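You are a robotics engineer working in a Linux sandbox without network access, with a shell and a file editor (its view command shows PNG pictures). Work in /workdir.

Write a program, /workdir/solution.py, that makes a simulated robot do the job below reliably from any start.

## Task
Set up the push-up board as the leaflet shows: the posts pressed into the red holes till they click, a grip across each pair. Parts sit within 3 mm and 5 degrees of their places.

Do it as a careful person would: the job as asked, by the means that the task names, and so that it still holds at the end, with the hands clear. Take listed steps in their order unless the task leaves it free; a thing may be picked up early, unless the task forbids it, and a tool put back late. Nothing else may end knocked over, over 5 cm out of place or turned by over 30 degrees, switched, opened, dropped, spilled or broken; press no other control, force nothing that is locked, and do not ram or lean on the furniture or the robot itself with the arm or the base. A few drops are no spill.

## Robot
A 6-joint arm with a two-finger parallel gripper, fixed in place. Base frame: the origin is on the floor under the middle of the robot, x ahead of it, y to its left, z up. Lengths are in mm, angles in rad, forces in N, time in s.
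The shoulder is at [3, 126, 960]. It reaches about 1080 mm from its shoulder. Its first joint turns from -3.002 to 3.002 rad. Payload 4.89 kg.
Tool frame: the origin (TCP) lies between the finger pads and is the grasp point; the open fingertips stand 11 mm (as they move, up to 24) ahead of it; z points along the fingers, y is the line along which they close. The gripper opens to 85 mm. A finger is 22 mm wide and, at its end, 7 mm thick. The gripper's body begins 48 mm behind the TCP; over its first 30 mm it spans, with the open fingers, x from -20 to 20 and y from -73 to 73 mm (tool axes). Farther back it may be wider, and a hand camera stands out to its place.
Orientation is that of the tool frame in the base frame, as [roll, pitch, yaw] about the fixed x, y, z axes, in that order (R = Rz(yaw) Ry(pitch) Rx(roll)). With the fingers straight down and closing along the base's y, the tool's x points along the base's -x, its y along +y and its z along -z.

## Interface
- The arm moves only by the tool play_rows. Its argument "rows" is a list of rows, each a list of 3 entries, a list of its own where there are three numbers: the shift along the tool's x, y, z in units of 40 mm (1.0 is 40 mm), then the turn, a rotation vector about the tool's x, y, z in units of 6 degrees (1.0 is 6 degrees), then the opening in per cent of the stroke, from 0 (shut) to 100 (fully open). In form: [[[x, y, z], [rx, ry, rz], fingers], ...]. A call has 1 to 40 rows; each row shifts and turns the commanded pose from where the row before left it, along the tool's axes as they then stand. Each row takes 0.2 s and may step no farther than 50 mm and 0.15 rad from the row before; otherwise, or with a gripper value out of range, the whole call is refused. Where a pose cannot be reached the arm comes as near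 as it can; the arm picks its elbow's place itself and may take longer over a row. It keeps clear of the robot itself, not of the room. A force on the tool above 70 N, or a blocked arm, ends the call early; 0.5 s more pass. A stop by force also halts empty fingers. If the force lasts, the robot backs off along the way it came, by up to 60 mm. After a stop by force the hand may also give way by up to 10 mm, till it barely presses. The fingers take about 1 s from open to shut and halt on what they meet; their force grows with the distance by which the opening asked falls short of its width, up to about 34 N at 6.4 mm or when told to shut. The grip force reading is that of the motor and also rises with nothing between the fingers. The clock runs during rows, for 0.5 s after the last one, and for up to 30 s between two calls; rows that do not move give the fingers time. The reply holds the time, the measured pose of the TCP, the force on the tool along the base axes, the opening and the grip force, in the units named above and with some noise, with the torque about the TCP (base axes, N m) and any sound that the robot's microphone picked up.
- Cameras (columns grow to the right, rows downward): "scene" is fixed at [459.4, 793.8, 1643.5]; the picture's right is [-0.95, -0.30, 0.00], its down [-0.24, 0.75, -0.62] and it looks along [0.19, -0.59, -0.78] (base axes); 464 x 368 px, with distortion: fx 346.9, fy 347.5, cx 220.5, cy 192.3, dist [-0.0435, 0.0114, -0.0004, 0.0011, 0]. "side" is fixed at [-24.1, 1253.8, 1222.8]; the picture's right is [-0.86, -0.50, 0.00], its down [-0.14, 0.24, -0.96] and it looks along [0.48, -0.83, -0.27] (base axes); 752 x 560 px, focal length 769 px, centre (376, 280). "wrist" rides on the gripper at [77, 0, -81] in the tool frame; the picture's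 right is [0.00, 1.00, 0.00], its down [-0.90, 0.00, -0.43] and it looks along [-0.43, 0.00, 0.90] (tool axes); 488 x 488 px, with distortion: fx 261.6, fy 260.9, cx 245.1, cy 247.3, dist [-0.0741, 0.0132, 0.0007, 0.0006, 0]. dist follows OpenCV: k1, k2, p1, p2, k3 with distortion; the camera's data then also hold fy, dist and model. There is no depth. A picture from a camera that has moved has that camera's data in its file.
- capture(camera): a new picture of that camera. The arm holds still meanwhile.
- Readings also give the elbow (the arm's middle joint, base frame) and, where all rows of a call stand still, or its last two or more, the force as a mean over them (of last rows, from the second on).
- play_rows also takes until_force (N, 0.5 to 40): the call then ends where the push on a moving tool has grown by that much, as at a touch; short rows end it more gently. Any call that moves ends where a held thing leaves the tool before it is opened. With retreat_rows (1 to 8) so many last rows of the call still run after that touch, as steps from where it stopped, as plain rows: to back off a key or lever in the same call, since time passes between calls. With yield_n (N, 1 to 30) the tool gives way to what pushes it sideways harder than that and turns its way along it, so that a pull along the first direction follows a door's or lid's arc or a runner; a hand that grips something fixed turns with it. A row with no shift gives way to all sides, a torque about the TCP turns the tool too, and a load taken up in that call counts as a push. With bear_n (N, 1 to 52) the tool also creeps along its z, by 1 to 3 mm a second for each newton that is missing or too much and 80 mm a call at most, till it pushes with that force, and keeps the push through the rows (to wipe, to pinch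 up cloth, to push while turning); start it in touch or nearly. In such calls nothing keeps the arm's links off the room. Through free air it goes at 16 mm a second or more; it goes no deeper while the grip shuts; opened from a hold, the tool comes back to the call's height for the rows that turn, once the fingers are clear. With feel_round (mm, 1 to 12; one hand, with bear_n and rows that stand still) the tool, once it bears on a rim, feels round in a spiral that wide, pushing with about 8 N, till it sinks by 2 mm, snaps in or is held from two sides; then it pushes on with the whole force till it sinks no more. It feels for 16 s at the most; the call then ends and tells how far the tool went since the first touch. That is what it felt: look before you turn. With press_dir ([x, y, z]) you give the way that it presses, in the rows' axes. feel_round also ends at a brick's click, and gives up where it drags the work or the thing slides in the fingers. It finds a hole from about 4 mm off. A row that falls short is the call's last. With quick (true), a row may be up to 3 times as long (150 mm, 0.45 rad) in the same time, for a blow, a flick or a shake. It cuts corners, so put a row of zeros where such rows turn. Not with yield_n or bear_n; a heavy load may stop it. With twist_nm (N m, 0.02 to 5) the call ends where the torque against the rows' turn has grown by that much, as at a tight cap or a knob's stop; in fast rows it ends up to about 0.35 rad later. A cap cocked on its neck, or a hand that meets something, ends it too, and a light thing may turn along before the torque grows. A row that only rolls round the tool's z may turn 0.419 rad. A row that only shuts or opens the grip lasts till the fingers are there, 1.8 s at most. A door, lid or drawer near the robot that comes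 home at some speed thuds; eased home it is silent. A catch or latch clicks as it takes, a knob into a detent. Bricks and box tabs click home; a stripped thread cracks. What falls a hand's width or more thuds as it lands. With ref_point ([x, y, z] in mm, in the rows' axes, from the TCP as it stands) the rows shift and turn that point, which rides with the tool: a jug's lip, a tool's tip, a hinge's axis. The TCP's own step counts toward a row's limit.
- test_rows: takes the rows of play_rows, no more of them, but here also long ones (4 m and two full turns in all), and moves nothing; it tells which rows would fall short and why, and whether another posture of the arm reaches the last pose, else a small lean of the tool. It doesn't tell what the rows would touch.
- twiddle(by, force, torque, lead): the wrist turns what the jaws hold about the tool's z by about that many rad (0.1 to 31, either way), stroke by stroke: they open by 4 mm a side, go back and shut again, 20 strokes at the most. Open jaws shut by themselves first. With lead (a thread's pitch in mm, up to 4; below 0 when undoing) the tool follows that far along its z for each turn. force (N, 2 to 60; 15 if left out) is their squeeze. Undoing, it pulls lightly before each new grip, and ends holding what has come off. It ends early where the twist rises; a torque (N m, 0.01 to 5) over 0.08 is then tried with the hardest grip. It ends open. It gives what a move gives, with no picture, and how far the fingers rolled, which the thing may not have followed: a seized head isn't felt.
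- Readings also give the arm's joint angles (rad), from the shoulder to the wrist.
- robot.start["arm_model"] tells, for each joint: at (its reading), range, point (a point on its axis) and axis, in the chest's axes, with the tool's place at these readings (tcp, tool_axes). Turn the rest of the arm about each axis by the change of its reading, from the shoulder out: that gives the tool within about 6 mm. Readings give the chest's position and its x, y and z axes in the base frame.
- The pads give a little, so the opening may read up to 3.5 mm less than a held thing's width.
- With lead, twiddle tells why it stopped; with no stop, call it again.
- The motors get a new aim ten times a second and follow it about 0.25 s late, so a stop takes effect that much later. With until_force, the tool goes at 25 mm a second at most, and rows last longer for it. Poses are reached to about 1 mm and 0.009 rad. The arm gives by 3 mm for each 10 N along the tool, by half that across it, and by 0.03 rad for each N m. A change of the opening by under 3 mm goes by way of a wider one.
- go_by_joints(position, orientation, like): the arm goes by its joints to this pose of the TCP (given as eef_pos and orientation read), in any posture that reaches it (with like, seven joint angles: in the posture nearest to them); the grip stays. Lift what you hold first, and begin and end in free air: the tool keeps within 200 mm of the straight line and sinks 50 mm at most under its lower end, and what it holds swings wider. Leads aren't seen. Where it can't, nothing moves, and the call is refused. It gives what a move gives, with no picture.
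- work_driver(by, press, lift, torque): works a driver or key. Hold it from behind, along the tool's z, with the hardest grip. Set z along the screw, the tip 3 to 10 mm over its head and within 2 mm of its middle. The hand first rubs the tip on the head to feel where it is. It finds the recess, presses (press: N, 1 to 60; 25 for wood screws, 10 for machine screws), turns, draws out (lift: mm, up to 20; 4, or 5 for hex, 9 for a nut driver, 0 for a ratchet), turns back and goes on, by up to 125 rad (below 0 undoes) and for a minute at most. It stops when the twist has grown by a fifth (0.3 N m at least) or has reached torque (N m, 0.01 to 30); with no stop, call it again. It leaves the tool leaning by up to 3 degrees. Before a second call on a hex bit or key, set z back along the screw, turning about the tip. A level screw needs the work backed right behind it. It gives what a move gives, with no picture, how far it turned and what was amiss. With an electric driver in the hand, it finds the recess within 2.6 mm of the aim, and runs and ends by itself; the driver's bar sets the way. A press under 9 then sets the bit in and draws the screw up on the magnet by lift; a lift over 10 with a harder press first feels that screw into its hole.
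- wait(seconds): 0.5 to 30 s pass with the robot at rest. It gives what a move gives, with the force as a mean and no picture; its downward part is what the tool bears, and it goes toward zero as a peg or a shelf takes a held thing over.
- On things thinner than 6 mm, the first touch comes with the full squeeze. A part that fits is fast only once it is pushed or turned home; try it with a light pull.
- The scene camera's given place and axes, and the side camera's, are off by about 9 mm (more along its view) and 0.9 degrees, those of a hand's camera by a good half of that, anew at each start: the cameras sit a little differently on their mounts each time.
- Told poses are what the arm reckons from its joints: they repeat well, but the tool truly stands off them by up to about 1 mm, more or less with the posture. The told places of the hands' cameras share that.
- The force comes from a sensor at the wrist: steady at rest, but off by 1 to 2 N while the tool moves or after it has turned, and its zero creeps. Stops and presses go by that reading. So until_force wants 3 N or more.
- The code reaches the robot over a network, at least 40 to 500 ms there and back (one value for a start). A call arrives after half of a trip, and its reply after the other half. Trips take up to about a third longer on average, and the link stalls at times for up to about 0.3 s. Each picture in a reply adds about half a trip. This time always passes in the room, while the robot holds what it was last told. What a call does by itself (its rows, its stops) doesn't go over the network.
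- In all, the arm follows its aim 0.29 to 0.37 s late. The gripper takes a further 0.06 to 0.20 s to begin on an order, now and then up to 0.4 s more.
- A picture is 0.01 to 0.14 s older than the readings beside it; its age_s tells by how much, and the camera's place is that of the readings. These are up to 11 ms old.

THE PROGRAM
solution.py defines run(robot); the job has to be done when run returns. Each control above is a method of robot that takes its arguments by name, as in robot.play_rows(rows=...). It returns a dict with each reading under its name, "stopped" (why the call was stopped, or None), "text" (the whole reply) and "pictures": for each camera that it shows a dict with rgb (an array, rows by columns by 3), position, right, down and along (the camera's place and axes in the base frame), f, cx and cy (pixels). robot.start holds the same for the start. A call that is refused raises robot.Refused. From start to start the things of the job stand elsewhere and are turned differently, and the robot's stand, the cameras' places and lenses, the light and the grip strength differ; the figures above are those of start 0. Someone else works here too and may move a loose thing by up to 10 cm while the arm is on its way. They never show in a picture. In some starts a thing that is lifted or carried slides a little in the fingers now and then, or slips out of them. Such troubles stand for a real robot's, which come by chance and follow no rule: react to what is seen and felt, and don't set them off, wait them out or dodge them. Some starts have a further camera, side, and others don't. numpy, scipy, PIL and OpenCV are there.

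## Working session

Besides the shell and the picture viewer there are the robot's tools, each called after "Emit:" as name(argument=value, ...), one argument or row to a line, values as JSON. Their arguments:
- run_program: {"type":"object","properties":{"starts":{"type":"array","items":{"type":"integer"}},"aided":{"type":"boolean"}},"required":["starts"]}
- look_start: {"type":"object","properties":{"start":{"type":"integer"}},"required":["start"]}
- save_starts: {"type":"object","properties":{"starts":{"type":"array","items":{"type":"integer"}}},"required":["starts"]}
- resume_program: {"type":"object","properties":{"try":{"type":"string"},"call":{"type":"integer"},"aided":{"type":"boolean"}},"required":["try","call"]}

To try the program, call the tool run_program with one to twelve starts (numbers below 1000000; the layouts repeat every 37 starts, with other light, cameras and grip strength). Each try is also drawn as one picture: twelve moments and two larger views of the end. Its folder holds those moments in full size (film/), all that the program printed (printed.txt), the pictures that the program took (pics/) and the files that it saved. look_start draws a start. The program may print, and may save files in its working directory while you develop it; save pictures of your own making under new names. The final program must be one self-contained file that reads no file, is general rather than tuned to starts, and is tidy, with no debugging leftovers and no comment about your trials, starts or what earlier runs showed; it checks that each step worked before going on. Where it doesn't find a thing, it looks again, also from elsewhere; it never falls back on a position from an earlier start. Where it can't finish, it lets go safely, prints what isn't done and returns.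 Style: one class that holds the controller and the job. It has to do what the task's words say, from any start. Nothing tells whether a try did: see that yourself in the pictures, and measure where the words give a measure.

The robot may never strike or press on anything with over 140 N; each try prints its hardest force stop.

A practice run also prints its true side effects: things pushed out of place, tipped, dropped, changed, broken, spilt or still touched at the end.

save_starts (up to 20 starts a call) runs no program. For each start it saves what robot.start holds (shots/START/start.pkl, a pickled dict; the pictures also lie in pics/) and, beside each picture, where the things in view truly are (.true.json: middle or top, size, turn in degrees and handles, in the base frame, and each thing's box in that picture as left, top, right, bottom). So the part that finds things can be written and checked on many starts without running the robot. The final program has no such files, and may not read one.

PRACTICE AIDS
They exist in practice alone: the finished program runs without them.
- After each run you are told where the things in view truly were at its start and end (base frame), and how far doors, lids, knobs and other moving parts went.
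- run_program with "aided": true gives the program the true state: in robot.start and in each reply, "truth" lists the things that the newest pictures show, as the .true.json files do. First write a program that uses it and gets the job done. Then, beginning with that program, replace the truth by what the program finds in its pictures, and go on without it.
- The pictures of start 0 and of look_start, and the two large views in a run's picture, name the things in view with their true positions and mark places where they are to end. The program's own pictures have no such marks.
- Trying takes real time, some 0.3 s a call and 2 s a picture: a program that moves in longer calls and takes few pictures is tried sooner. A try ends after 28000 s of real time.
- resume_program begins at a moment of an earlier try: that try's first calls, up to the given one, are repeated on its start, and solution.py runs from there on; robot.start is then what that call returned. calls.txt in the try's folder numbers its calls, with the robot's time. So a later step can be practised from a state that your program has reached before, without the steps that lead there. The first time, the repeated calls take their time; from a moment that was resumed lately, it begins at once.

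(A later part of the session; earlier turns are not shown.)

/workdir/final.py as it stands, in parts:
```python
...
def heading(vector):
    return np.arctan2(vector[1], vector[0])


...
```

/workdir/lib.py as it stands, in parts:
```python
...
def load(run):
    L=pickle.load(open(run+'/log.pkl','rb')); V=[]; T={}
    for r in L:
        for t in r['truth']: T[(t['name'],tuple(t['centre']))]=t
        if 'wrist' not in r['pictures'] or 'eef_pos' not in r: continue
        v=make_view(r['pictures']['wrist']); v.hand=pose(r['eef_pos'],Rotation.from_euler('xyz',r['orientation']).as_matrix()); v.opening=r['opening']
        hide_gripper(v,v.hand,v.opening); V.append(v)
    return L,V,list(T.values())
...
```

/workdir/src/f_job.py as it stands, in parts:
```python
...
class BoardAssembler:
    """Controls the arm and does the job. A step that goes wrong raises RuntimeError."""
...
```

```bash
cd /workdir && cat src/c_vision.py
```

```text
# ---------------------------------------------------------------- pictures

def make_view(picture):
    """A picture with its camera, its sharp-edge gradients and a mask of what may be used."""
    rgb = np.ascontiguousarray(picture['rgb'][..., :3])
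    axes = np.array([picture['right'], picture['down'], picture['along']], float).T
    told = pose(picture['position'], Rotation.from_matrix(axes).as_matrix())
    tone = np.log(rgb.astype(np.float32) + 40)
    band = cv2.GaussianBlur(tone, (0, 0), 0.8) - 0.85 * cv2.GaussianBlur(tone, (0, 0), 2.4)
    slope = [cv2.Sobel(band, cv2.CV_32F, *order, scale=0.125) for order in ((1, 0), (0, 1))]
    noise = max(np.percentile(np.linalg.norm(np.dstack(slope), axis=2), 30), 0.002)
    return SimpleNamespace(
        rgb=rgb, told=told, pose=told, colours=None,
        slope=[s / np.float32(noise) for s in slope],
        focal=np.array([picture['f'], picture.get('fy', picture['f'])], float),
        centre=np.array([picture['cx'], picture['cy']], float),
        dist=np.asarray(picture.get('dist', np.zeros(5)), float),
        free=np.pad(np.ones(np.subtract(rgb.shape[:2], 8), np.uint8), 4))


def pixels(view, points):
    """Where points given in the camera's frame show; those far out of view land outside."""
    flat = points[..., :2] / np.maximum(points[..., 2:], 1e-3)
    x, y = flat[..., 0], flat[..., 1]
    r2 = np.minimum(x * x + y * y, 3.0)
    k1, k2, p1, p2, k3 = view.dist
    skew = np.stack([2 * p1 * x * y + p2 * (r2 + 2 * x * x),
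                     2 * p2 * x * y + p1 * (r2 + 2 * y * y)], -1) * (r2 < 3)[..., None]
    bent = flat * (1 + r2 * (k1 + r2 * (k2 + r2 * k3)))[..., None] + skew
    return np.clip(view.centre + view.focal * bent, -3000, 3000)


def project(view, points):
    return pixels(view, apply(inverse(view.pose), points))


def on_level(view, spots, height):
    """Where the rays through these pixels meet a level plane."""
    lens = np.array([[view.focal[0], 0, view.centre[0]], [0, view.focal[1], view.centre[1]], Z])
    flat = cv2.undistortPoints(np.asarray(spots, float).reshape(-1, 1, 2), lens, view.dist)[:, 0]
    rays = np.c_[flat, np.ones(len(flat))] @ view.pose[:3, :3].T
    eye = view.pose[:3, 3]
    return eye + rays * ((height - eye[2]) / np.minimum(rays[:, 2:], -1e-3))


def sample(image, spots, method=cv2.INTER_LINEAR):
    spots = np.asarray(spots, np.float32)
    if not spots.size:
        return np.zeros(spots.shape[:-1] + image.shape[2:], image.dtype)
    if spots.ndim == 2:
        return sample(image, spots[None], method)[0]
    return cv2.remap(image, spots[..., 0], spots[..., 1], method)


def cover(view, mask, points):
    """Clears the mask where the hull of these points shows."""
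    points = apply(inverse(view.pose), points)
    points = ((points[:, None] * [[[[0.75]]], [[[1.0]]], [[[0.5]]]]
               + points * [[[[0.25]]], [[[0.0]]], [[[0.5]]]]).reshape(-1, 3))
    points = points[points[:, 2] > 5]
    if len(points) > 2:
        cv2.fillConvexPoly(mask, cv2.convexHull(np.rint(pixels(view, points)).astype(np.int32)), 0)


def masked(view, outlines):
    """The view without what these sets of points hide."""
    copy = SimpleNamespace(**vars(view))
    copy.free = view.free.copy()
    for outline in outlines:
        cover(copy, copy.free, outline)
    return copy


def hide_gripper(view, hand, opening):
    gap, tip = opening / 2, fingertip(opening)
    parts = [box_corners((-11.5, gap - 0.3, tip - 39), (11, gap + 8, tip)),
             np.r_[box_corners((-9, gap + 5, tip - 8), (9, gap + 11, tip - 8)),
                   box_corners((-15, gap, tip - 55), (15, gap + 27, tip - 38))],
             np.r_[box_corners((-20, gap - 1, tip - 54), (20, gap + 30, tip - 40)),
                   box_corners((-20, 8, -75), (20, 75, -75))],
             box_corners((-20, 0, -80), (26, 36, -57))]
    for part, side in product(parts, (1, -1)):
        cover(view, view.free, apply(hand, part * [1, side, 1]))


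def balanced(view):
    """The picture with the colour cast taken out, going by its bright, pale parts."""
    rgb = cv2.GaussianBlur(view.rgb, (0, 0), 0.7).astype(np.float32) + 1
    values = rgb[view.free > 0][::7]
    values = values[values.min(1) > np.percentile(values.min(1), 80)]
    spread = np.ptp(values, axis=1) / values.max(1)
    white = np.median(values[spread <= np.median(spread)], axis=0)
    return rgb * np.clip(white.mean() / white, 0.8, 1.25) / white.mean()


def colour_mask(view, colour):
    if view.colours is None:
        hue, saturation, value = cv2.split(cv2.cvtColor(balanced(view), cv2.COLOR_RGB2HSV))
        vivid = (saturation > 0.33) & (value > 0.25)
        view.colours = {'red': vivid & ((hue < 16) | (hue > 340)),
                        'wood': vivid & (hue > 20) & (hue < 55) & (value > 0.4),
                        'yellow': vivid & (hue > 35) & (hue < 75) & (value > 0.55),
                        'blue': vivid & (hue > 185) & (hue < 240),
                        'grey': saturation < 0.42}
    return view.colours[colour] * view.free


def colour_share(views, colour, points):
    """For each point, the share of the views showing it in which it has the colour."""
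    hits, looks = np.zeros((2,) + points.shape[:-1])
    for view in views:
        spots = project(view, points)
        hits += sample(colour_mask(view, colour), spots, cv2.INTER_NEAREST)
        looks += sample(view.free, spots, cv2.INTER_NEAREST)
    return np.ma.masked_where(looks == 0, hits / np.maximum(looks, 1))


# ---------------------------------------------------------------- edge models
# Each takes the eye in the thing's frame and gives the visible edge points and their tangents.

def circle(centre, radius, angles):
    out = np.c_[np.cos(angles), np.sin(angles), np.zeros(len(angles))]
    return centre + radius * out, np.c_[-out[:, 1], out[:, 0], out[:, 2]]


def segment(start, end, spacing):
    start, end = np.asarray(start, float), np.asarray(end, float)
    count = max(int(np.linalg.norm(end - start) / spacing), 1)
    shares = (np.arange(count)[:, None] + 0.5) / count
    return start + shares * (end - start), np.tile(unit(end - start), (count, 1))


def gather(edges, eye=None, inside=None):
    """Joins edges, leaving out the points that the thing itself hides."""
    points, tangents = (np.concatenate(part) for part in zip(*edges))
    if inside is None:
        return points, tangents
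    steps = np.array([2.5, 5, 8, 12, 17, 23, 31, 42, 56, 75])[:, None, None]
    seen = ~inside(points + steps * unit(eye - points)).any(0)
    return points[seen], tangents[seen]


def inside_post(points):
    radius = np.interp(points[..., 2], *POST_PROFILE.T, left=0, right=0)
    return np.hypot(points[..., 0], points[..., 1]) < radius - 0.4


def post_edges(eye):
    toward, distance = heading(eye), np.hypot(eye[0], eye[1])
    edges = []
    for index, count in ((0, 12), (3, 24), (6, 32), (9, 12)):
        height, radius = POST_PROFILE[index]
        edges.append(circle(height * Z, radius, np.arange(count) * 2 * np.pi / count))
    if eye[2] - POST_LENGTH > 1.2 * distance:
        height, radius = POST_PROFILE[8]
        edges.append(circle(height * Z, radius, toward + np.pi + np.linspace(-1.3, 1.3, 7)))
    for index, side in product((1, 3, 5, 7), (1, -1)):
        (low, radius), (high, _) = POST_PROFILE[index:index + 2]
        if distance > 1.3 * radius:
            angle = toward + side * np.arccos(radius / distance)
            out = radius * np.array([np.cos(angle), np.sin(angle), 0])
            slant = distance / np.hypot(distance, eye[2] - low)
            edges.append(segment(out + low * Z, out + high * Z, 3.2 / max(slant, 0.2)))
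    return gather(edges, eye, inside_post)


def inside_grip(points):
    folded = np.concatenate([np.abs(points[..., :1]), points[..., 1:]], -1)
    return np.any([box_distance(folded - box[:3], box[3:6] - box[6]) < box[6] - 0.3
                   for box in GRIP_BOXES], axis=0)


def grip_edges(eye):
    boxes = np.r_[GRIP_BOXES, GRIP_BOXES[:2] * [-1, 1, 1, 1, 1, 1, 1]]
    edges = []
    for along, first, second in product(range(3), (1, -1), (1, -1)):
        line, one, other = np.roll(np.eye(3), -along, axis=0) * [[1], [first], [second]]
        halves = boxes[:, 3:6] - boxes[:, 6:]
        centres = boxes[:, :3] + (one + other) * halves
        outs = unit(np.cross(line, centres - eye))
        centres += boxes[:, 6:] * outs * np.sign(outs @ one)[:, None]
        for index in np.flatnonzero((outs @ one) * (outs @ other) > 0):
            reach = line * halves[index]
            edges.append(segment(centres[index] - reach, centres[index] + reach, 3.5))
    return gather(edges, eye, inside_grip)


def board_edges(eye):
    angles = np.linspace(0.55, 2 * np.pi - 0.55, 30)
    return gather([circle(ring, RING_RADIUS, heading(RINGS[index ^ 1] - ring) + angles)
                   for index, ring in enumerate(RINGS)])


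def leaflet_sheet():
    """The printed sheet's frame within the leaflet's: x to the left, y up the slope."""
    slope = np.sin(LEAFLET_LEAN) * X + np.cos(LEAFLET_LEAN) * Z
    return pose(rotation=np.c_[Y, slope, np.cross(Y, slope)])


def leaflet_edges(eye):
    side, top = LEAFLET_WIDTH / 2, LEAFLET_LENGTH
    lines = [(-side, 0, side, 0), (-side, top, side, top), (-side, 0, -side, top),
             (side, 0, side, top), (-202, 143, 202, 143), (-202, 276, 202, 276),
             (101, 8, 101, 276), (0, 143, 0, 276), (-101, 143, -101, 276), (-51, 8, -51, 143),
             (-57, 44, -196, 44), (-57, 91, -196, 91), (-57, 44, -57, 91), (-196, 44, -196, 91)]
    sheet = leaflet_sheet()
    return gather([segment(*apply(sheet, [(a, b, 0), (c, d, 0)]), 16) for a, b, c, d in lines])


def leaflet_hull(leaflet):
    side = LEAFLET_WIDTH / 2
    corners = np.r_[apply(leaflet_sheet(), [(side, LEAFLET_LENGTH, 0), (-side, LEAFLET_LENGTH, 0)]),
                    box_corners((0, -side, 0), (LEAFLET_DEPTH, side, 0))[::2]]
    return apply(leaflet, corners)


# ---------------------------------------------------------------- matching

def match_edges(view, seen_as, edges, reach):
    """Seeks the model's edges across their length, up to `reach` pixels off.

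    seen_as is the thing's pose in the camera's frame. Gives the model's points, the edges'
    normals, the pixels found, how far off they lie and how sure each find is (0 to 1).
    """
    points, tangents = edges(inverse(seen_as)[:3, 3])
    spots = pixels(view, apply(seen_as, points))
    usable = sample(view.free, spots, cv2.INTER_NEAREST) > 0
    if usable.sum() < 4:
        return None
    points, tangents, spots = points[usable], tangents[usable], spots[usable]
    along = unit(pixels(view, apply(seen_as, points + 0.2 * tangents)) - spots)
    normals = along[:, ::-1] * [1, -1]
    offsets = np.arange(-reach - 0.5, reach + 0.51, 0.5)
    lines = spots[:, None] + offsets[:, None] * normals[:, None]
    dx, dy = (sum(sample(slope, lines + shift * along[:, None], cv2.INTER_CUBIC)
                  for shift in (-1.2, 0, 1.2)) / 3 for slope in view.slope)
    across, lengthwise = (np.linalg.norm(dx * way[:, :1, None] + dy * way[:, 1:, None], axis=2)
                          for way in (normals, along))
    before, here, after = across[:, :-2], across[:, 1:-1], across[:, 2:]
    strength = np.maximum(here - 1.5 * lengthwise[:, 1:-1], 0)
    sure = (here >= before) * (here >= after) * strength ** 2 / (strength ** 2 + 2.0)
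    sure *= here > 0.35 * maximum_filter(across, (1, 11))[:, 1:-1]
    merit = sure * (strength + 1) ** 0.2 * np.exp(-0.5 * (offsets[1:-1] / reach) ** 2)
    best = (np.arange(len(points)), merit.argmax(1))
    bend = np.minimum(before[best] - 2 * here[best] + after[best], -1e-6)
    off = offsets[1:-1][best[1]] + np.clip(0.25 * (before[best] - after[best]) / bend, -0.3, 0.3)
    return SimpleNamespace(points=points, tangents=tangents, normals=normals, off=off, sure=sure[best],
                           found=spots + off[:, None] * normals)


def fit_edges(views, edges, seen_as, spread, reaches, values=None):
    """Fits parameters, expected within `spread` of zero, to the edges in the views."""
    spread = np.asarray(spread, float)
    values = np.zeros(len(spread)) if values is None else values
    for reach in reaches:
        normal, pull = np.eye(len(spread)), -values / spread
        for view in views:
            match = match_edges(view, seen_as(values, view), edges, reach)
            if match is None:
                continue
            trials = values + np.r_[np.zeros((1, len(spread))), np.diag(spread * 1e-3)]
            misses = np.array([((pixels(view, apply(seen_as(trial, view), match.points))
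                                 - match.found) * match.normals).sum(1) for trial in trials])
            slopes = (misses[1:] - misses[0]) / 1e-3
            weights = match.sure / (1 + (misses[0] / (0.35 * reach)) ** 2) ** 2
            normal += (slopes * weights) @ slopes.T
            pull -= (slopes * weights) @ misses[0]
        values = values + spread * np.linalg.solve(normal, pull)
    return values


def support(views, edges, frame, axis=X):
    """The share of the model's visible edges that the views bear out, and their number.

    The edges along the axis and those across it count alike, however many there are of each.
    """
    borne, counts = np.zeros((2, 2))
    for view in views:
        match = match_edges(view, inverse(view.pose) @ frame, edges, 2.0)
        if match is not None:
            group = (np.abs(match.tangents @ axis) > 0.7).astype(int)
            borne += np.bincount(group, match.sure * np.exp(-0.5 * (match.off / 0.9) ** 2), 2)
            counts += np.bincount(group, minlength=2)
    return np.sqrt(np.prod(borne / (counts + 4))), counts.sum()


def fit_pose(views, edges, frame, spread, about=None, reaches=(5, 4, 3, 2, 2, 1.5)):
    """Refines a pose; spread is that of its shift and turn along the axes of `about`."""
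    about = pose(frame[:3, 3]) if about is None else about
    local, spread = inverse(about) @ frame, np.asarray(spread, float)
    free = np.eye(6)[spread > 0]

    def moved(values):
        change = values @ free
        return about @ pose(change[:3], change[3:]) @ local

    return moved(fit_edges(views, edges, lambda values, view: inverse(view.pose) @ moved(values),
                           spread[spread > 0], reaches))


def level_grid(area, height, step):
    xs, ys = np.arange(area[0], area[1], step), np.arange(area[2], area[3], step)
    return np.dstack([*np.meshgrid(xs, ys, indexing='ij'), np.full((len(xs), len(ys)), height)])


def edge_field(view, area, height, step, blur):
    """Edge directions (as doubled angles) and the view's mask, both laid onto a level plane."""
    tensor = ((view.slope[0] + 1j * view.slope[1]) ** 2).sum(2)
    energy = cv2.GaussianBlur(np.abs(tensor).astype(np.float32), (0, 0), 1.3)
    field = tensor / (np.maximum(np.abs(tensor), 1.3 * energy) + 3.0) * view.free
    field = cv2.GaussianBlur(np.dstack([field.real, field.imag]).astype(np.float32), (0, 0), blur)
    spots = project(view, level_grid(area, height, step))
    field = sample(field, spots) @ [1, 1j]
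    way = np.sqrt(field)
    way = sum(factor * (way.real * change[..., 0] + way.imag * change[..., 1])
              for factor, change in zip((1, 1j), np.gradient(spots, axis=(0, 1))))
    field = np.abs(field) * np.exp(2j * np.angle(way))
    return field.astype(np.complex64), sample(view.free, spots, cv2.INTER_NEAREST)


def scan(views, edges, stances, area, level, count, step=4.0, blur=1.2):
    """The best poses in the area for a thing in any of the stances, its edges near this level."""
    grain, border, cell = 1.5, 450.0, 25
    wide = np.add(area, [-border, border, -border, border])
    fields = [edge_field(view, wide, level, grain, blur) for view in views]
    places = level_grid(area, 0.0, step)
    scores = np.zeros((len(stances),) + places.shape[:2])
    for i, j in product(*(range(0, size, cell) for size in places.shape[:2])):
        patch = places[i:i + cell, j:j + cell]
        middle = patch.mean((0, 1))
        shifts = patch[:, 0, 0] - middle[0], patch[0, :, 1] - middle[1]
        probes = patch[::4, ::4].reshape(-1, 3) + level * Z
        showing = [(view, field) for view, field in zip(views, fields)
                   if sample(view.free, project(view, probes), cv2.INTER_NEAREST).any()]
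        for index, stance in enumerate(stances):
            frame = pose(middle) @ stance
            total, number = np.zeros((2,) + patch.shape[:2])
            for view, (field, usable) in showing:
                eye = view.pose[:3, 3]
                points, tangents = edges(apply(inverse(frame), eye))
                rays, tangents = apply(frame, points) - eye, tangents @ frame[:3, :3].T
                scale = (level - eye[2]) / np.minimum(rays[:, 2], -1)
                ways = (tangents - rays * tangents[:, 2:] / np.minimum(rays[:, 2:], -1)) @ [1, 1j, 0]
                rows, columns = (np.clip(np.rint(
                    (eye[k] + scale[:, None] * (rays[:, k:k + 1] + shifts[k]) - wide[2 * k]) / grain
                ), 0, field.shape[k] - 1).astype(np.int32) for k in (0, 1))
                flat = (rows[:, :, None] * field.shape[1] + columns[:, None]).reshape(-1, total.size)
                wanted = -np.exp(-2j * np.angle(ways)).astype(np.complex64)
                total += (wanted @ field.take(flat)).real.reshape(total.shape)
                number += usable.take(flat).sum(0).reshape(total.shape)
            scores[index, i:i + cell, j:j + cell] = total / (number + 60)
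    best = scores.max(0)
    peaks = np.argwhere(best == maximum_filter(best, 5))
    peaks = peaks[np.argsort(-best[tuple(peaks.T)])[:count]]
    return [pose(places[i, j]) @ stances[scores[:, i, j].argmax()] for i, j in peaks]


def spot_board(view, height):
    """The board's rough pose from the holes in its coloured rings, and how many agree."""
    holes = []
    for colour in sorted(set(RING_COLOURS)):
        contours, nesting = cv2.findContours(colour_mask(view, colour), cv2.RETR_CCOMP,
                                             cv2.CHAIN_APPROX_NONE)
        for contour, links in zip(contours, nesting[0] if contours else []):
            if links[3] >= 0 and len(contour) >= 6:
                shape = cv2.moments(on_level(view, contour, height)[:, :2].astype(np.float32))
                if 0.35 < shape['m00'] / (np.pi * HOLE_RADIUS ** 2) < 2.2:
                    holes.append((colour, complex(shape['m10'], shape['m01']) / shape['m00']))
    model = RINGS @ [1, 1j, 0]
    pairs = np.array([(ring, spot) for ring, name in zip(model, RING_COLOURS)
                      for colour, spot in holes if colour == name]).reshape(-1, 2)
    best = np.zeros(len(pairs), bool)
    for (ring, spot), (ring2, spot2) in product(pairs, pairs):
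        if abs(ring2 - ring) > 100 and abs(abs((spot2 - spot) / (ring2 - ring)) - 1) < 0.12:
            factor = (spot2 - spot) / (ring2 - ring)
            agree = np.abs(spot + factor * (pairs[:, 0] - ring) - pairs[:, 1]) < 9
            best = agree if agree.sum() > best.sum() else best
    if best.sum() < 5:
        return None, 0
    rings, spots = pairs[best].T
    angle = np.angle(np.vdot(rings - rings.mean(), spots - spots.mean()))
    middle = spots.mean() - np.exp(1j * angle) * rings.mean()
    return pose((middle.real, middle.imag, height), angle * Z), best.sum()


def calibrate(views, board):
    """The hand camera's true place on its mount and the board's pose, from several views."""
    def seen_as(values, view):
        return (inverse(view.told @ pose(values[:3], values[3:6]))
                @ board @ pose(values[6:9], values[9] * Z))

    sightings = []
    for view in views:
        rough = spot_board(view, board[2, 3])[0]
        if rough is not None:
            spots = project(view, apply(fit_pose([view], board_edges, rough, [6] * 3 + [0.02] * 3), RINGS))
            shown = sample(view.free, spots, cv2.INTER_NEAREST) > 0
            sightings.append((view, RINGS[shown], spots[shown]))
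    spread = np.array([3, 3, 6, 0.01, 0.01, 0.01, 30, 30, 10, 0.05])
    values = least_squares(lambda values: np.concatenate(
        [values / spread] + [(pixels(view, apply(seen_as(values, view), rings)) - spots).ravel()
                             for view, rings, spots in sightings]),
        np.zeros(len(spread)), loss='soft_l1', x_scale=spread).x
    values = fit_edges(views, board_edges, seen_as, spread, (3, 2, 2, 1.5), values)
    return pose(values[:3], values[3:6]), board @ pose(values[6:9], values[9] * Z)


def spot_grips(view, height):
    """Rough poses of grips, from red patches of the size of a grip's bar."""
    red = cv2.morphologyEx(colour_mask(view, 'red'), cv2.MORPH_OPEN, np.ones((3, 3)))
    found = []
    for contour in cv2.findContours(red, cv2.RETR_EXTERNAL, cv2.CHAIN_APPROX_NONE)[0]:
        outline = on_level(view, contour, height)[:, :2].astype(np.float32)
        shape = cv2.moments(outline)
        if 1100 < shape['m00'] < 4500 and shape['m00'] > 0.8 * cv2.contourArea(cv2.convexHull(outline)):
            angle = 0.5 * np.arctan2(2 * shape['mu11'], shape['mu20'] - shape['mu02'])
            found.append(pose((shape['m10'] / shape['m00'], shape['m01'] / shape['m00'], height), angle * Z))
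    return found


def table_edges(views, board):
    """The table top's front edge and its two ends, as (x, low y, high y)."""
    middle, step = board[:3, 3], 2.0
    area = np.add(middle[[0, 0, 1, 1]], [-450, 250, -900, 700])
    hull = apply(board, box_corners(-BOARD_SIZE / 2 - 10, BOARD_SIZE / 2 + 10) - BOARD_SIZE[2] / 2 * Z)
    field, looks = np.sum([edge_field(masked(view, [hull]), area, middle[2] - BOARD_SIZE[2], step, 1)
                           for view in views], 0).real
    grid = level_grid(area, middle[2], step) - middle
    limits = []
    for axis, side in ((0, -1), (1, -1), (1, 1)):
        near = np.abs(grid[..., 1 - axis]) < (400, 190)[axis]
        straightness = (1, -1)[axis] * (field * near).sum(1 - axis) / ((looks * near).sum(1 - axis) + 50)
        outward = side * grid[..., axis].mean(1 - axis)
        straightness[outward < BOARD_SIZE[axis] / 2] = 0
        limits.append(middle[axis] + side * outward[straightness >= 0.85 * straightness.max()].max())
    return tuple(limits)


def spot_rack(views, area, table_height):
    """The rack's pose, where a bar of its size stands out most as wood; None if none does."""
    grid = level_grid(area, table_height + 2 * RACK_HALF[2], 2.0)
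    wood = colour_share(views, 'wood', grid).filled(0).astype(np.float32)
    window = level_grid((-150, 151, -150, 151), 0.0, 2.0)
    best, rack = 0.3, None
    for angle in np.arange(0, np.pi, np.pi / 60):
        distance = box_distance(apply(turn(Z, -angle), window), RACK_HALF)
        bar, rim = distance < 0, np.abs(distance - 8) <= 8
        contrast = cv2.filter2D(wood, -1, bar / bar.sum() - rim / rim.sum(),
                                borderType=cv2.BORDER_CONSTANT)
        if contrast.max() > best:
            top = grid.reshape(-1, 3)[contrast.argmax()]
            best, rack = contrast.max(), pose(top - RACK_HALF[2] * Z, angle * Z)
    return rack
```

```bash
cd /workdir && cat src/e_parts.py; cat src/z_dev.py; cat lib.py summ.py
```

```text
# ---------------------------------------------------------------- the parts

def post_outline():
    angles = np.arange(12) * np.pi / 6
    return np.concatenate([circle(height * Z, radius, angles)[0] for height, radius in
                           ((0, 13.5), (21, 20.5), (SHOULDER, 17.5), (POST_LENGTH, 10))])


# Of each kind: the long axis; a rounded box and balls that cover it; the spins about its seat's
# axis in which it fits and how deep it sinks there; a patch of it with its colour; the scores of a
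# likely and of a sure find; and its holds with their costs, as (shift up, cost) where it stands
# and as (shift along it, fingertips' depth under its axis, cost) where it lies.
POST = SimpleNamespace(
    name='post', edges=post_edges, axis=Z, middle=POST_LENGTH / 2 * Z, hold=52 * Z,
    width=POST_WIDTH, outline=post_outline(), half=25 * Z, rounding=19.0,
    balls=np.array([(0, 0, 11, 13), (0, 0, 24, 19), (0, 0, 42, 18), (0, 0, 62, 18), (0, 0, 79, 10)]),
    spins=np.arange(24) * np.pi / 12, depth=PEG_LENGTH, force=12.0,
    colour='grey', patch=box_corners((-7, -7, 34), (7, 7, 66)), likely=0.3, sure=0.45,
    standing_holds=[(0, 0), (8, 12), (20, 45)], lying_holds=[(0, 12, 0), (9, 12, 9), (0, 4, 50)])
GRIP = SimpleNamespace(
    name='grip', edges=grip_edges, axis=X, middle=np.zeros(3), hold=np.zeros(3),
    width=GRIP_WIDTH, outline=box_corners(-GRIP_HALF - 1, GRIP_HALF + 1), half=GRIP_HALF, rounding=0.0,
    balls=np.array([(x, 0, 0, 21) for x in np.linspace(-60, 60, 7)]),
    spins=np.array([0, np.pi]), depth=POST_LENGTH - SHOULDER, force=8.0,
    colour='red', patch=box_corners((-15, -5, -5), (15, 5, 5)), likely=0.35, sure=0.6,
    standing_holds=[(50, 0)],
    lying_holds=[(shift, depth, abs(shift) + cost) for shift in (0, 22, -22, 58, -58)
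                 for depth, cost in ((12, 0), (0, 50), (-8.5, 100))])


def make_part(kind, frame, score=1.0):
    return SimpleNamespace(kind=kind, frame=frame, score=score)


def leaflet_steps():
    """The leaflet's steps in order, each with its part's place in the board's frame."""
    steps = []
    for name, (far, near) in (('left', RINGS[0:2]), ('right', RINGS[6:8])):
        posts = [SimpleNamespace(name=f'{row} {name} post', kind=POST, seat=pose(ring - PEG_LENGTH * Z),
                                 needs=[], done=False, tries=0)
                 for row, ring in (('far', far), ('near', near))]
        top = (far + near) / 2 + (SHOULDER - PEG_LENGTH + GRIP_HALF[2]) * Z
        steps += posts + [SimpleNamespace(name=f'{name} grip', kind=GRIP, seat=pose(top),
                                          needs=posts, done=False, tries=0)]
    return steps


def middle_of(kind, frame):
    return apply(frame, kind.middle)


def outline_of(part):
    return apply(part.frame, part.kind.outline)


def stands(kind, frame):
    return abs(frame[2, :3] @ kind.axis) > 0.75


def on_its_side(part):
    return part.kind is GRIP and part.frame[2, 2] < 0.9 and abs(part.frame[2, 0]) < 0.4


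def overlap(part, other):
    centres = apply(inverse(other.frame) @ part.frame, part.kind.balls[:, :3]) - other.kind.middle
    return (box_distance(centres, other.kind.half) < other.kind.rounding + 0.6 * part.kind.balls[:, 3]).any()


def lying(kind, height, count=24, tilt=0.0):
    """Poses of a part that lies on a level, turned every way, its middle over the origin."""
    if kind is GRIP:
        rest = pose(GRIP_HALF[2] * Z) @ turn(Y, tilt)
    else:
        rest = pose(17.5 * Z) @ turn(Y, POST_LYING_TILT + tilt) @ pose(-POST.middle)
    return [pose(height * Z, angle * Z) @ rest for angle in np.arange(count) * 2 * np.pi / count]


def resting(kind, in_hand):
    """Poses in which a part held like this can be left on a level at the origin.

    A grip whose sockets don't face down is left on an edge, so that it tips a quarter turn onward.
    """
    level = lying(kind, 0, 12)
    if kind is POST:
        return level + [rest @ turn(Z, np.pi) for rest in level] + [turn(Z, spin) for spin in kind.spins]
    if abs(in_hand[1, 2]) < 0.7 and in_hand[2, 2] < 0.3:
        return level
    roll = TIPPING if abs(in_hand[1, 2]) > 0.7 else TIPPING + np.pi / 2
    rise = GRIP_HALF[2] * (np.cos(TIPPING) + np.sin(TIPPING) - 1) + 4
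    return [pose(rise * Z) @ rest @ turn(X, side * roll) for rest in level for side in (1, -1)]


def grasps(kind, frame):
    """Poses of the hand that hold the part, and a cost for leaning or for a less secure hold."""
    axis, spot = frame[:3, :3] @ kind.axis, apply(frame, kind.hold)
    hands, costs = [], []
    if stands(kind, frame):
        up = axis * np.sign(axis[2])
        across = unit(np.cross(up, X))
        centre = pose(spot, np.c_[np.cross(across, up), across, up])
        leans = np.radians([0, 12, -12, 22, -22, 30, -30, 37, 44, 51])
        for spin, lean, (height, cost) in product(POST.spins, leans, kind.standing_holds):
            hands.append(centre @ pose(height * Z, spin * Z) @ turn(Y, -lean) @ DOWN)
            costs.append(30 * abs(lean) + cost)
    else:
        across = unit(np.cross(Z, axis))
        bed = pose(spot, np.c_[axis, across, np.cross(axis, across)])
        leans = np.radians(np.arange(-60, 61, 7.5))
        for spin, lean, (shift, depth, cost) in product((0, np.pi), leans, kind.lying_holds):
            back = fingertip(kind.width) + (11 * abs(np.sin(lean)) - depth) / np.cos(lean)
            hands.append(bed @ pose(shift * X, spin * Z) @ turn(Y, -lean) @ DOWN @ pose(-back * Z))
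            costs.append(30 * abs(lean) + cost)
    return np.array(hands), np.array(costs)


def squeezed(kind, frame):
    """A part's pose in the tool frame once the fingers have squared it and centred it."""
    axis = unit(frame[:3, :3] @ kind.axis * [1, 0, 1])
    if kind is POST:
        square = pose(rotation=np.c_[np.cross(Y, axis), Y, axis])
    else:
        square = pose(rotation=np.c_[axis, Y, np.cross(axis, Y)])
        square = square @ turn(X, np.pi / 2 * np.round(np.arctan2(-frame[1, 2], frame[1, 1]) / (np.pi / 2)))
    return pose(apply(frame, kind.hold) * [1, 0, 1]) @ square @ pose(-kind.hold)


def best_fit(views, kind, roughs, spread, about=None):
    """The part at the best of the fits that begin at these rough poses."""
    fits = [fit_pose(views, kind.edges, rough, spread,
                     pose(middle_of(kind, rough)) if about is None else about, (7, 5, 4, 3, 2, 2, 1.5))
            for rough in roughs]
    return max((make_part(kind, fit, support(views, kind.edges, fit, kind.axis)[0]) for fit in fits),
               key=lambda part: part.score)


def locate(views, kind, rough, reach=0, free=False):
    """Refines a loose part's pose, also from up to `reach` along its length.

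    Unless free, the part stays at about its height and slope.
    """
    tilt = 0.2 if free else 0.01
    upright = kind is POST and stands(kind, rough)
    spread = [5, 5, 6 if free else 1.5, tilt, tilt, 0.0 if upright else 0.15]
    slides = [0] if upright and not free else range(-reach, reach + 1, 6)
    return best_fit(views, kind, [rough @ pose(slide * kind.axis) for slide in slides], spread)


def locate_held(view, kind, expected):
    """A part in the fingers: as expected or sunk straight down, or else slid and swung in any way."""
    down = -view.hand[2, :3]
    pads = view.hand @ pose(12 * Z, np.arctan2(down[0], down[2]) * Y)
    part = inverse(pads) @ view.hand @ expected
    drops = np.outer(range(0, 31, 6), Z)
    seen = best_fit([view], kind, [pads @ pose(drop + side * Y) @ part for drop in drops for side in (-1, 1)],
                    [0, 1, 3, 0.015, 0.06, 0.015], pads)
    frame = fit_pose([view], kind.edges, seen.frame, [1, 1, 1, 0.015, 0.03, 0.015], pads, (2, 1.5))
    seen = make_part(kind, frame, support([view], kind.edges, frame, kind.axis)[0])
    if seen.score > kind.sure:
        return seen
    slides = np.r_[drops, np.outer((6, -6, 12, -12), X)]
    swings = (0, 0.15, -0.15, 0.3, -0.3, 0.5, -0.5, 0.7, -0.7)
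    slid = best_fit([view], kind, [pads @ turn(Y, swing) @ pose(slide) @ part for slide in slides for swing in swings],
                    [3, 1, 3, 0.06, 0.06, 0.015], pads)
    return slid if slid.score > seen.score + 0.1 else seen


def read_roll(view, frame):
    """A lying grip's pose, rolled as the tops of its end blocks show: plain, grooved or with sockets."""
    frame = max((frame @ turn(X, angle) for angle in np.arange(4) * np.pi / 2), key=lambda rolled: rolled[2, 2])
    tone = np.log(cv2.GaussianBlur(view.rgb.astype(np.float32).mean(2), (0, 0), 0.5) + 10)

    def mean_tones(rows):
        """The mean of the rows of points that show, on either end block."""
        spots = project(view, apply(frame, np.r_[rows, rows * [-1, 1, 1]] + GRIP_HALF[2] * Z))
        shown = sample(view.free, spots, cv2.INTER_NEAREST).all(1)
        return sample(tone, spots)[shown].sum(0) / max(shown.sum(), 1)

    angles = np.linspace(0, 2 * np.pi, 24)
    hole, rim = mean_tones(np.stack([circle(55 * X, radius, angles)[0] for radius in (7, 12.5)], 1))
    if rim - hole > 0.25:
        return frame @ turn(X, np.pi)
    profile = mean_tones(level_grid((42, 69, -8, 8.1), 0.0, 0.5))
    groove = np.minimum(profile[:-16], profile[16:]) - profile[8:-8]
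    if groove.max() > 0.2:      # it lies off the middle, toward the cap
        return frame @ turn(X, np.copysign(np.pi / 2, len(groove) // 2 - groove.argmax()))
    return frame


def recognise(views, kind, rough):
    """The part that may be at this rough pose; its score is 0 where the colour is wrong."""
    def coloured(frame):
        return colour_share(views, kind.colour, apply(frame, kind.patch)).filled(0).mean() > 0.65

    if not coloured(rough):
        return make_part(kind, rough, 0.0)
    part = locate(views, kind, locate(views, kind, rough, 12 if kind is GRIP else 6).frame)
    if 0.15 < part.score < kind.sure + 0.1:
        askew = locate(views, kind, locate(views, kind, part.frame, 6, free=True).frame, free=True)
        part = askew if askew.score > part.score + 0.15 else part
    return part if coloured(part.frame) else make_part(kind, rough, 0.0)

# ---- dev only
import time as _t, traceback as _tb, pickle as _pk
np.set_printoptions(suppress=True, linewidth=220, precision=2)
_log=open('dev.txt','w'); _rec=[]
def _say(*a): print(*a,file=_log,flush=True)
_STD=('time','eef_pos','orientation','ft_force','moment','opening','finger_force','joint angles','elbow','chest position','chest axes',"joints allow a turn about the tool's z of",'mean force')
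def _pp(T): return f"{T[:3,3].round(1)} rv{np.degrees(rotation_vector(T)).round(1)}"
class _Proxy:
    def __init__(s,r): s.r=r; s.start=r.start; s.Refused=r.Refused; s.n=0; s.truth={}; s.np=0
    def __getattr__(s,name):
        def f(**k):
            r=getattr(s.r,name)(**k); s.n+=1
            if name=='capture':
                now={(t['name'][-4:],)+tuple(int(x) for x in t['centre'])+(int(t['tilt']),):t for t in r.get('truth',[]) if 'tilt' in t}
                new=[k for k in now if k not in s.truth]; s.truth.update(now)
                _say(f'  #{s.n} capture',new or '')
            else:
                ex=[x[:170] for x in r['text'].split('\n') if x.split(':')[0] not in _STD]
                _say(f"  #{s.n} t{r['time']} n{len(k.get('rows',[]))} {({a:b for a,b in k.items() if a!='rows'}) or ''} {r['eef_pos']} F{r['ft_force']} w{r['opening']} g{r['finger_force']}",*ex)
            return r
        return f
def _wrap(name,after=None):
    f=getattr(BoardAssembler,name)
    def g(self,*a,**k):
        t=_t.process_time()
        try: r=f(self,*a,**k)
        except RuntimeError as e:
            e=str(e).split(';')[0].replace('the force on the tool changed by as much as was asked','FORCE')
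            if name in ('work_on','inspect','withdraw'): _say(f'!! {a[0].name if a else name}: {e}', _part(_last['loc']) if 'seen' in str(e) or 'sit' in str(e) else '')
            raise
        except Exception:
            if name in ('work_on','inspect','withdraw'): _say('!!',_tb.format_exc())
            raise
        if after: _say(f'{name} [{_t.process_time()-t:.1f}s]',after(self,r,*a))
        return r
    setattr(BoardAssembler,name,g)
def _part(p): return f"{p.kind.name} {middle_of(p.kind,p.frame).round(1)} ax{(p.frame[:3,:3]@p.kind.axis).round(2)} s{p.score:.2f}"
_last={}
_sup=support
def support(*a):
    r=_sup(*a); _last[a[1].__name__]=r; return r
_loc=locate
def locate(*a,**k):
    r=_loc(*a,**k); _last['loc']=r; return r
_wrap('map_room',lambda s,r,*a:f"board {_pp(s.board)} leaflet {apply(s.leaflet,[96.5,0,0]).round()} lim {np.array(s.table_limits).round()} corr {s.correction[:3,3].round(1)}")
_wrap('find_parts',lambda s,r,*a:' | '.join(_part(p) for p in s.loose))
_wrap('check_part',lambda s,r,p,v:_part(_last['loc']))
_wrap('check_seated',lambda s,r,st:_part(_last['loc'])+f" off {(middle_of(st.kind,_last['loc'].frame)-middle_of(st.kind,s.board@st.seat)).round(1)}")
_wrap('check_board',lambda s,r,v:f"d{(apply(r,apply(inverse(s.board),v.hand[:3,3]))-v.hand[:3,3]).round(1)} {np.array(_last['board_edges'])}")
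_wrap('check_held',lambda s,r,v:f"{_part(s.held)}")
_wrap('choose_grasp',lambda s,r,st:f"{_part(r.part)} cost {r.cost:.0f} open {r.opening} pointing {r.hand[:3,2].round(2)}")
_wrap('take',lambda s,r,g:f"held {_part(s.held)}")
_wrap('route',lambda s,r,*a:' '.join(str(c[:3,3].round()) for c in r) if s.held else len(r))
_wrap('resting_hand',lambda s,r,*a:_pp(r))
_wrap('is_fast',lambda s,r:r)
_wrap('line_up',lambda s,r,st:f"home {r[:3,3].round(1)}")
_wrap('work_on',lambda s,r,st:f"=== {st.name} done {st.done}")
_wrap('inspect'); _wrap('withdraw')
_look=BoardAssembler.look
def _l(self):
    v=_look(self)
    _rec.append(dict(n=self.robot.n,opening=self.reading['opening'],hand=v.hand,pose=v.pose,board=self.board,held=self.held and (self.held.kind.name,self.held.frame.copy()),loose=[(p.kind.name,p.frame) for p in self.loose],done=[x.done for x in self.steps],leaflet=self.leaflet,rack=self.rack,limits=self.table_limits))
    return v
BoardAssembler.look=_l
def run(robot):
    try: BoardAssembler(_Proxy(robot)).run()
    except Exception: _say(_tb.format_exc()); print(_tb.format_exc()[-600:])
    _pk.dump(_rec,open('rec.pkl','wb')); _say('cpu',_t.process_time())
_rr=read_roll
def read_roll(v,f):
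    r=_rr(v,f)
    if r[2,2]<0.8: _say('roll',r[:3,2].round(2))
    return r
import pickle, glob, time, json
for f in ('a_head','b_geo','c_vision','d_arm','e_parts','f_job'): exec(open(f'/workdir/src/{f}.py').read())
np.set_printoptions(suppress=True,linewidth=200)
def load(run):
    L=pickle.load(open(run+'/log.pkl','rb')); V=[]; T={}
    for r in L:
        for t in r['truth']: T[(t['name'],tuple(t['centre']))]=t
        if 'wrist' not in r['pictures'] or 'eef_pos' not in r: continue
        v=make_view(r['pictures']['wrist']); v.hand=pose(r['eef_pos'],Rotation.from_euler('xyz',r['orientation']).as_matrix()); v.opening=r['opening']
        hide_gripper(v,v.hand,v.opening); V.append(v)
    return L,V,list(T.values())
def draw(v,items,s=2,crop=None,g=0.7):
    im=(255*(v.rgb[...,::-1]/255.)**g).astype(np.uint8); im=cv2.resize(im,None,fx=s,fy=s,interpolation=cv2.INTER_CUBIC)
    m=cv2.resize(v.free,None,fx=s,fy=s,interpolation=cv2.INTER_NEAREST); cv2.drawContours(im,cv2.findContours(m,cv2.RETR_LIST,cv2.CHAIN_APPROX_NONE)[0],-1,(255,0,255),1)
    for e,T in items:
        p,_=e(apply(inverse(T),v.pose[:3,3]))
        for u in project(v,apply(T,p)): cv2.circle(im,tuple(np.rint((u+.5)*s-.5).astype(int).tolist()),1,(0,255,0),-1)
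    if crop is not None:
        x,y,w,h=[int(k*s) for k in crop]; im=np.pad(im,((600,600),(600,600),(0,0)))[y+600:y+h+600,x+600:x+w+600]
    return im
def setup(run):
    L,V,T=load(run)
    b=max([spot_board(v,764) for v in V],key=lambda s:s[1])[0]
    c,b=calibrate(V[1:],b)
    for v in V: v.pose=v.told@c
    return V,T,b,c
def pic(f):
    p=json.load(open(f[:-4]+'.json')); p['rgb']=cv2.imread(f)[...,::-1]; return make_view(p)
MOUNT=pose((77,0,-81.2),(-0.3487,-0.3487,1.5417))
def looks(run):
    run=glob.glob(f'/workdir/runs/{run}')[0]
    R=pickle.load(open(run+'/rec.pkl','rb')); fs=sorted(glob.glob(run+'/pics/*_wrist.png'))[1:]
    assert len(R)==len(fs),(len(R),len(fs))
    V={}
    for r,f in zip(R,fs):
        v=pic(f); v.hand=r['hand']; v.pose=r['pose']; v.r=SimpleNamespace(**r); hide_gripper(v,v.hand,r['opening']); V[r['n']]=v
    return V
KIND={'post':POST,'grip':GRIP}
def tile(ims,cols,out='v/a.png'):
    ims=ims+[np.zeros_like(ims[0])]*(-len(ims)%cols)
    cv2.imwrite(out,np.vstack([np.hstack(ims[i:i+cols]) for i in range(0,len(ims),cols)]))
def job_at(v,start=0):
    """An assembler in the state of a recorded look."""
    st=pickle.load(open(f'/workdir/shots/{start}/start.pkl','rb'))
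    J=BoardAssembler(SimpleNamespace(start=st,Refused=KeyError)); r=v.r
    J.board,J.leaflet,J.rack,J.table_limits=r.board,r.leaflet,r.rack,r.limits
    J.loose=[make_part(KIND[k],f) for k,f in r.loose]
    for s,d in zip(J.steps,r.done): s.done=d
    J.held=r.held and make_part(KIND[r.held[0]],r.held[1]); J.aim=v.hand; J.opening=r.opening
    return J
def truth(layout):
    T={}
    for f in glob.glob(f'/workdir/shots/{layout%37}/**/*.true.json',recursive=True):
        d=json.load(open(f)); d=d['things'] if isinstance(d,dict) else d
        for t in d:
            if 'centre' in t: T[(t['name'],tuple(np.round(t['centre'])))]=t
    return list(T.values())
def survey_views(run,n=7):
    """The first survey's views with the calibration of the run, and the state after it."""
    V=list(looks(run).values()); last=next(v for v in V if v.r.loose)
    for v in V[:n]: v.pose=v.hand@inverse(last.hand)@last.pose
    return V[:n],last
RUNS10=[f'010_start{s}' for s in (0,1,2,3,4,5,7,8,9,10,12,13)]
import sys,glob,re
def sc(L,k): 
    v=[float(re.search(r' s(\d\.\d\d)',l).group(1)) for l in L if l.startswith(k)]; return f'{min(v):.2f}' if v else '-'
for d in sorted(sum([glob.glob(f'runs/{a}*') for a in sys.argv[1:]],[])):
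    try: L=open(d+'/dev.txt').read().split('\n')
    except Exception: continue
    off=[max(abs(float(x)) for x in l.split('off [')[1].rstrip(']').split()) for l in L if l.startswith('check_seated')]
    print('==',d[5:],sum('done True' in l for l in L),'done',sum('snap' in l for l in L),'snaps; min held',sc(L,'check_held'),'part',sc(L,'check_part'),'seated',sc(L,'check_seated'),'off',max(off+[0]),L[-2][:9])
    last=''
    for i,l in enumerate(L):
        if l.startswith('  #'): last=l
        if l.startswith('!!'): print('   ',last.split(' F[')[0].strip()[:50],l[:150].replace('; the commanded pose is now the measured one',''))
        elif l.startswith('  #'):
            m=re.search('thud|reach|blocked|above|knock|bear_n',l)
            if m: print('   ',l.split(' F[')[0].strip()[:90],m.group(0))
        elif l.startswith(('Traceback','  File','ValueError','TypeError','resting','is_fast')): print('   ',l[:150])
```

```bash
cd /workdir && cat > t35.py <<'E'
from lib import *
import os
rows=[]
for n in sorted(int(x) for x in os.listdir('shots')):
    st=pickle.load(open(f'shots/{n}/start.pkl','rb'))
    J=BoardAssembler(SimpleNamespace(start=st,Refused=KeyError))
    d=J.aim[:3,3]-J.arm.base
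    rows.append((n,round(np.degrees(heading(d))),round(np.hypot(*d[:2])),round(J.aim[2,3]),J.arm.base.round().tolist(),np.round(st['orientation'],2).tolist()))
for r in sorted(rows,key=lambda r:r[1]): print(r)
E
python3 t35.py
```

```text
(18, -29, 451, 1068, [60.0, 0.0, 960.0], [-3.14, -0.0, -3.14])
(305, -25, 437, 1079, [60.0, -0.0, 960.0], [-3.14, 0.0, 3.14])
(14, -21, 376, 1066, [60.0, 0.0, 960.0], [3.14, 0.0, 3.14])
(4, -20, 575, 993, [60.0, -0.0, 960.0], [3.14, 0.0, -3.14])
(25, -17, 451, 1054, [60.0, 0.0, 960.0], [-3.14, -0.0, -3.14])
(308, -17, 436, 1026, [60.0, 0.0, 960.0], [-3.14, 0.0, -3.14])
(12, -14, 585, 1078, [60.0, 0.0, 960.0], [3.14, 0.0, 3.14])
(28, -9, 539, 1019, [60.0, 0.0, 960.0], [3.14, 0.0, 3.14])
(304, -9, 402, 1006, [60.0, 0.0, 960.0], [-3.14, 0.0, -3.14])
(21, -8, 470, 1051, [60.0, 0.0, 960.0], [-3.14, 0.0, 3.14])
(17, -6, 501, 1069, [60.0, 0.0, 960.0], [-3.14, 0.0, -3.14])
(306, -4, 381, 1000, [60.0, 0.0, 960.0], [-3.14, 0.0, -3.14])
(1, 1, 567, 1047, [60.0, 0.0, 960.0], [3.14, 0.0, -3.14])
(7, 6, 501, 1044, [60.0, -0.0, 960.0], [3.14, 0.0, 3.14])
(27, 6, 501, 1028, [60.0, 0.0, 960.0], [3.14, 0.0, 3.14])
(36, 6, 501, 1064, [60.0, 0.0, 960.0], [3.14, 0.0, -3.14])
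(26, 7, 501, 989, [60.0, 0.0, 960.0], [-3.14, 0.0, -3.14])
(19, 9, 554, 987, [60.0, 0.0, 960.0], [-3.14, 0.0, -3.14])
(5, 10, 501, 1081, [60.0, 0.0, 960.0], [3.14, 0.0, 3.14])
(313, 12, 490, 1062, [60.0, 0.0, 960.0], [-3.14, 0.0, 3.14])
(302, 16, 515, 985, [60.0, 0.0, 960.0], [3.14, 0.0, 3.14])
(3, 18, 482, 1069, [60.0, 0.0, 960.0], [3.14, 0.0, 3.14])
(33, 20, 529, 1052, [60.0, 0.0, 960.0], [3.14, 0.0, 3.14])
(30, 22, 504, 1033, [60.0, -0.0, 960.0], [3.14, 0.0, 3.14])
(317, 22, 520, 1013, [60.0, 0.0, 960.0], [-3.14, 0.0, 3.14])
(314, 23, 504, 1032, [60.0, 0.0, 960.0], [-3.14, 0.0, -3.14])
(8, 25, 505, 1028, [60.0, 0.0, 960.0], [-3.14, 0.0, 3.14])
(319, 26, 536, 1040, [60.0, 0.0, 960.0], [3.14, 0.0, -3.14])
(15, 30, 559, 1029, [60.0, 0.0, 960.0], [-3.14, 0.0, 3.14])
(318, 30, 538, 1065, [60.0, 0.0, 960.0], [3.14, 0.0, 3.14])
(310, 32, 476, 1024, [60.0, 0.0, 960.0], [-3.14, 0.0, 3.14])
(22, 33, 464, 1080, [60.0, 0.0, 960.0], [3.14, 0.0, -3.14])
(16, 34, 418, 1031, [60.0, 0.0, 960.0], [-3.14, 0.0, -3.14])
(32, 36, 452, 1047, [60.0, -0.0, 960.0], [-3.14, 0.0, 3.14])
(0, 39, 529, 997, [60.0, 0.0, 960.0], [3.14, -0.0, -3.14])
(307, 40, 406, 1048, [60.0, -0.0, 960.0], [3.14, -0.0, 3.14])
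(316, 41, 570, 1068, [60.0, 0.0, 960.0], [3.14, 0.0, 3.14])
(2, 42, 407, 1079, [60.0, 0.0, 960.0], [-3.14, -0.0, 3.14])
(309, 42, 582, 1019, [60.0, 0.0, 960.0], [3.14, -0.0, 3.14])
(31, 43, 583, 1075, [60.0, -0.0, 960.0], [3.14, 0.0, 3.14])
(312, 44, 484, 1055, [60.0, 0.0, 960.0], [3.14, 0.0, -3.14])
(20, 48, 412, 1043, [60.0, 0.0, 960.0], [3.14, 0.0, -3.14])
(6, 51, 437, 1016, [60.0, 0.0, 960.0], [-3.14, -0.0, 3.14])
(11, 51, 463, 1008, [60.0, 0.0, 960.0], [3.14, 0.0, 3.14])
(34, 51, 587, 1086, [60.0, 0.0, 960.0], [-3.14, 0.0, 3.14])
(29, 53, 454, 1003, [60.0, 0.0, 960.0], [3.14, -0.0, 3.14])
(303, 55, 545, 984, [60.0, 0.0, 960.0], [-3.14, 0.0, -3.14])
(13, 56, 439, 1030, [60.0, 0.0, 960.0], [-3.14, 0.0, -3.14])
(24, 56, 580, 1065, [60.0, 0.0, 960.0], [3.14, 0.0, 3.14])
(9, 57, 499, 1035, [60.0, 0.0, 960.0], [3.14, 0.0, -3.14])
(10, 62, 493, 1003, [60.0, 0.0, 960.0], [-3.14, -0.0, 3.14])
(35, 62, 583, 992, [60.0, 0.0, 960.0], [3.14, 0.0, 3.14])
(315, 66, 504, 998, [60.0, 0.0, 960.0], [-3.14, -0.0, 3.14])
(301, 68, 415, 1000, [60.0, 0.0, 960.0], [-3.14, 0.0, 3.14])
(311, 69, 468, 1006, [60.0, -0.0, 960.0], [3.14, 0.0, -3.14])
(23, 75, 433, 1090, [60.0, 0.0, 960.0], [-3.14, 0.0, 3.14])
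(204, 87, 503, 1031, [60.0, -0.0, 960.0], [-3.14, 0.0, -3.14])
```

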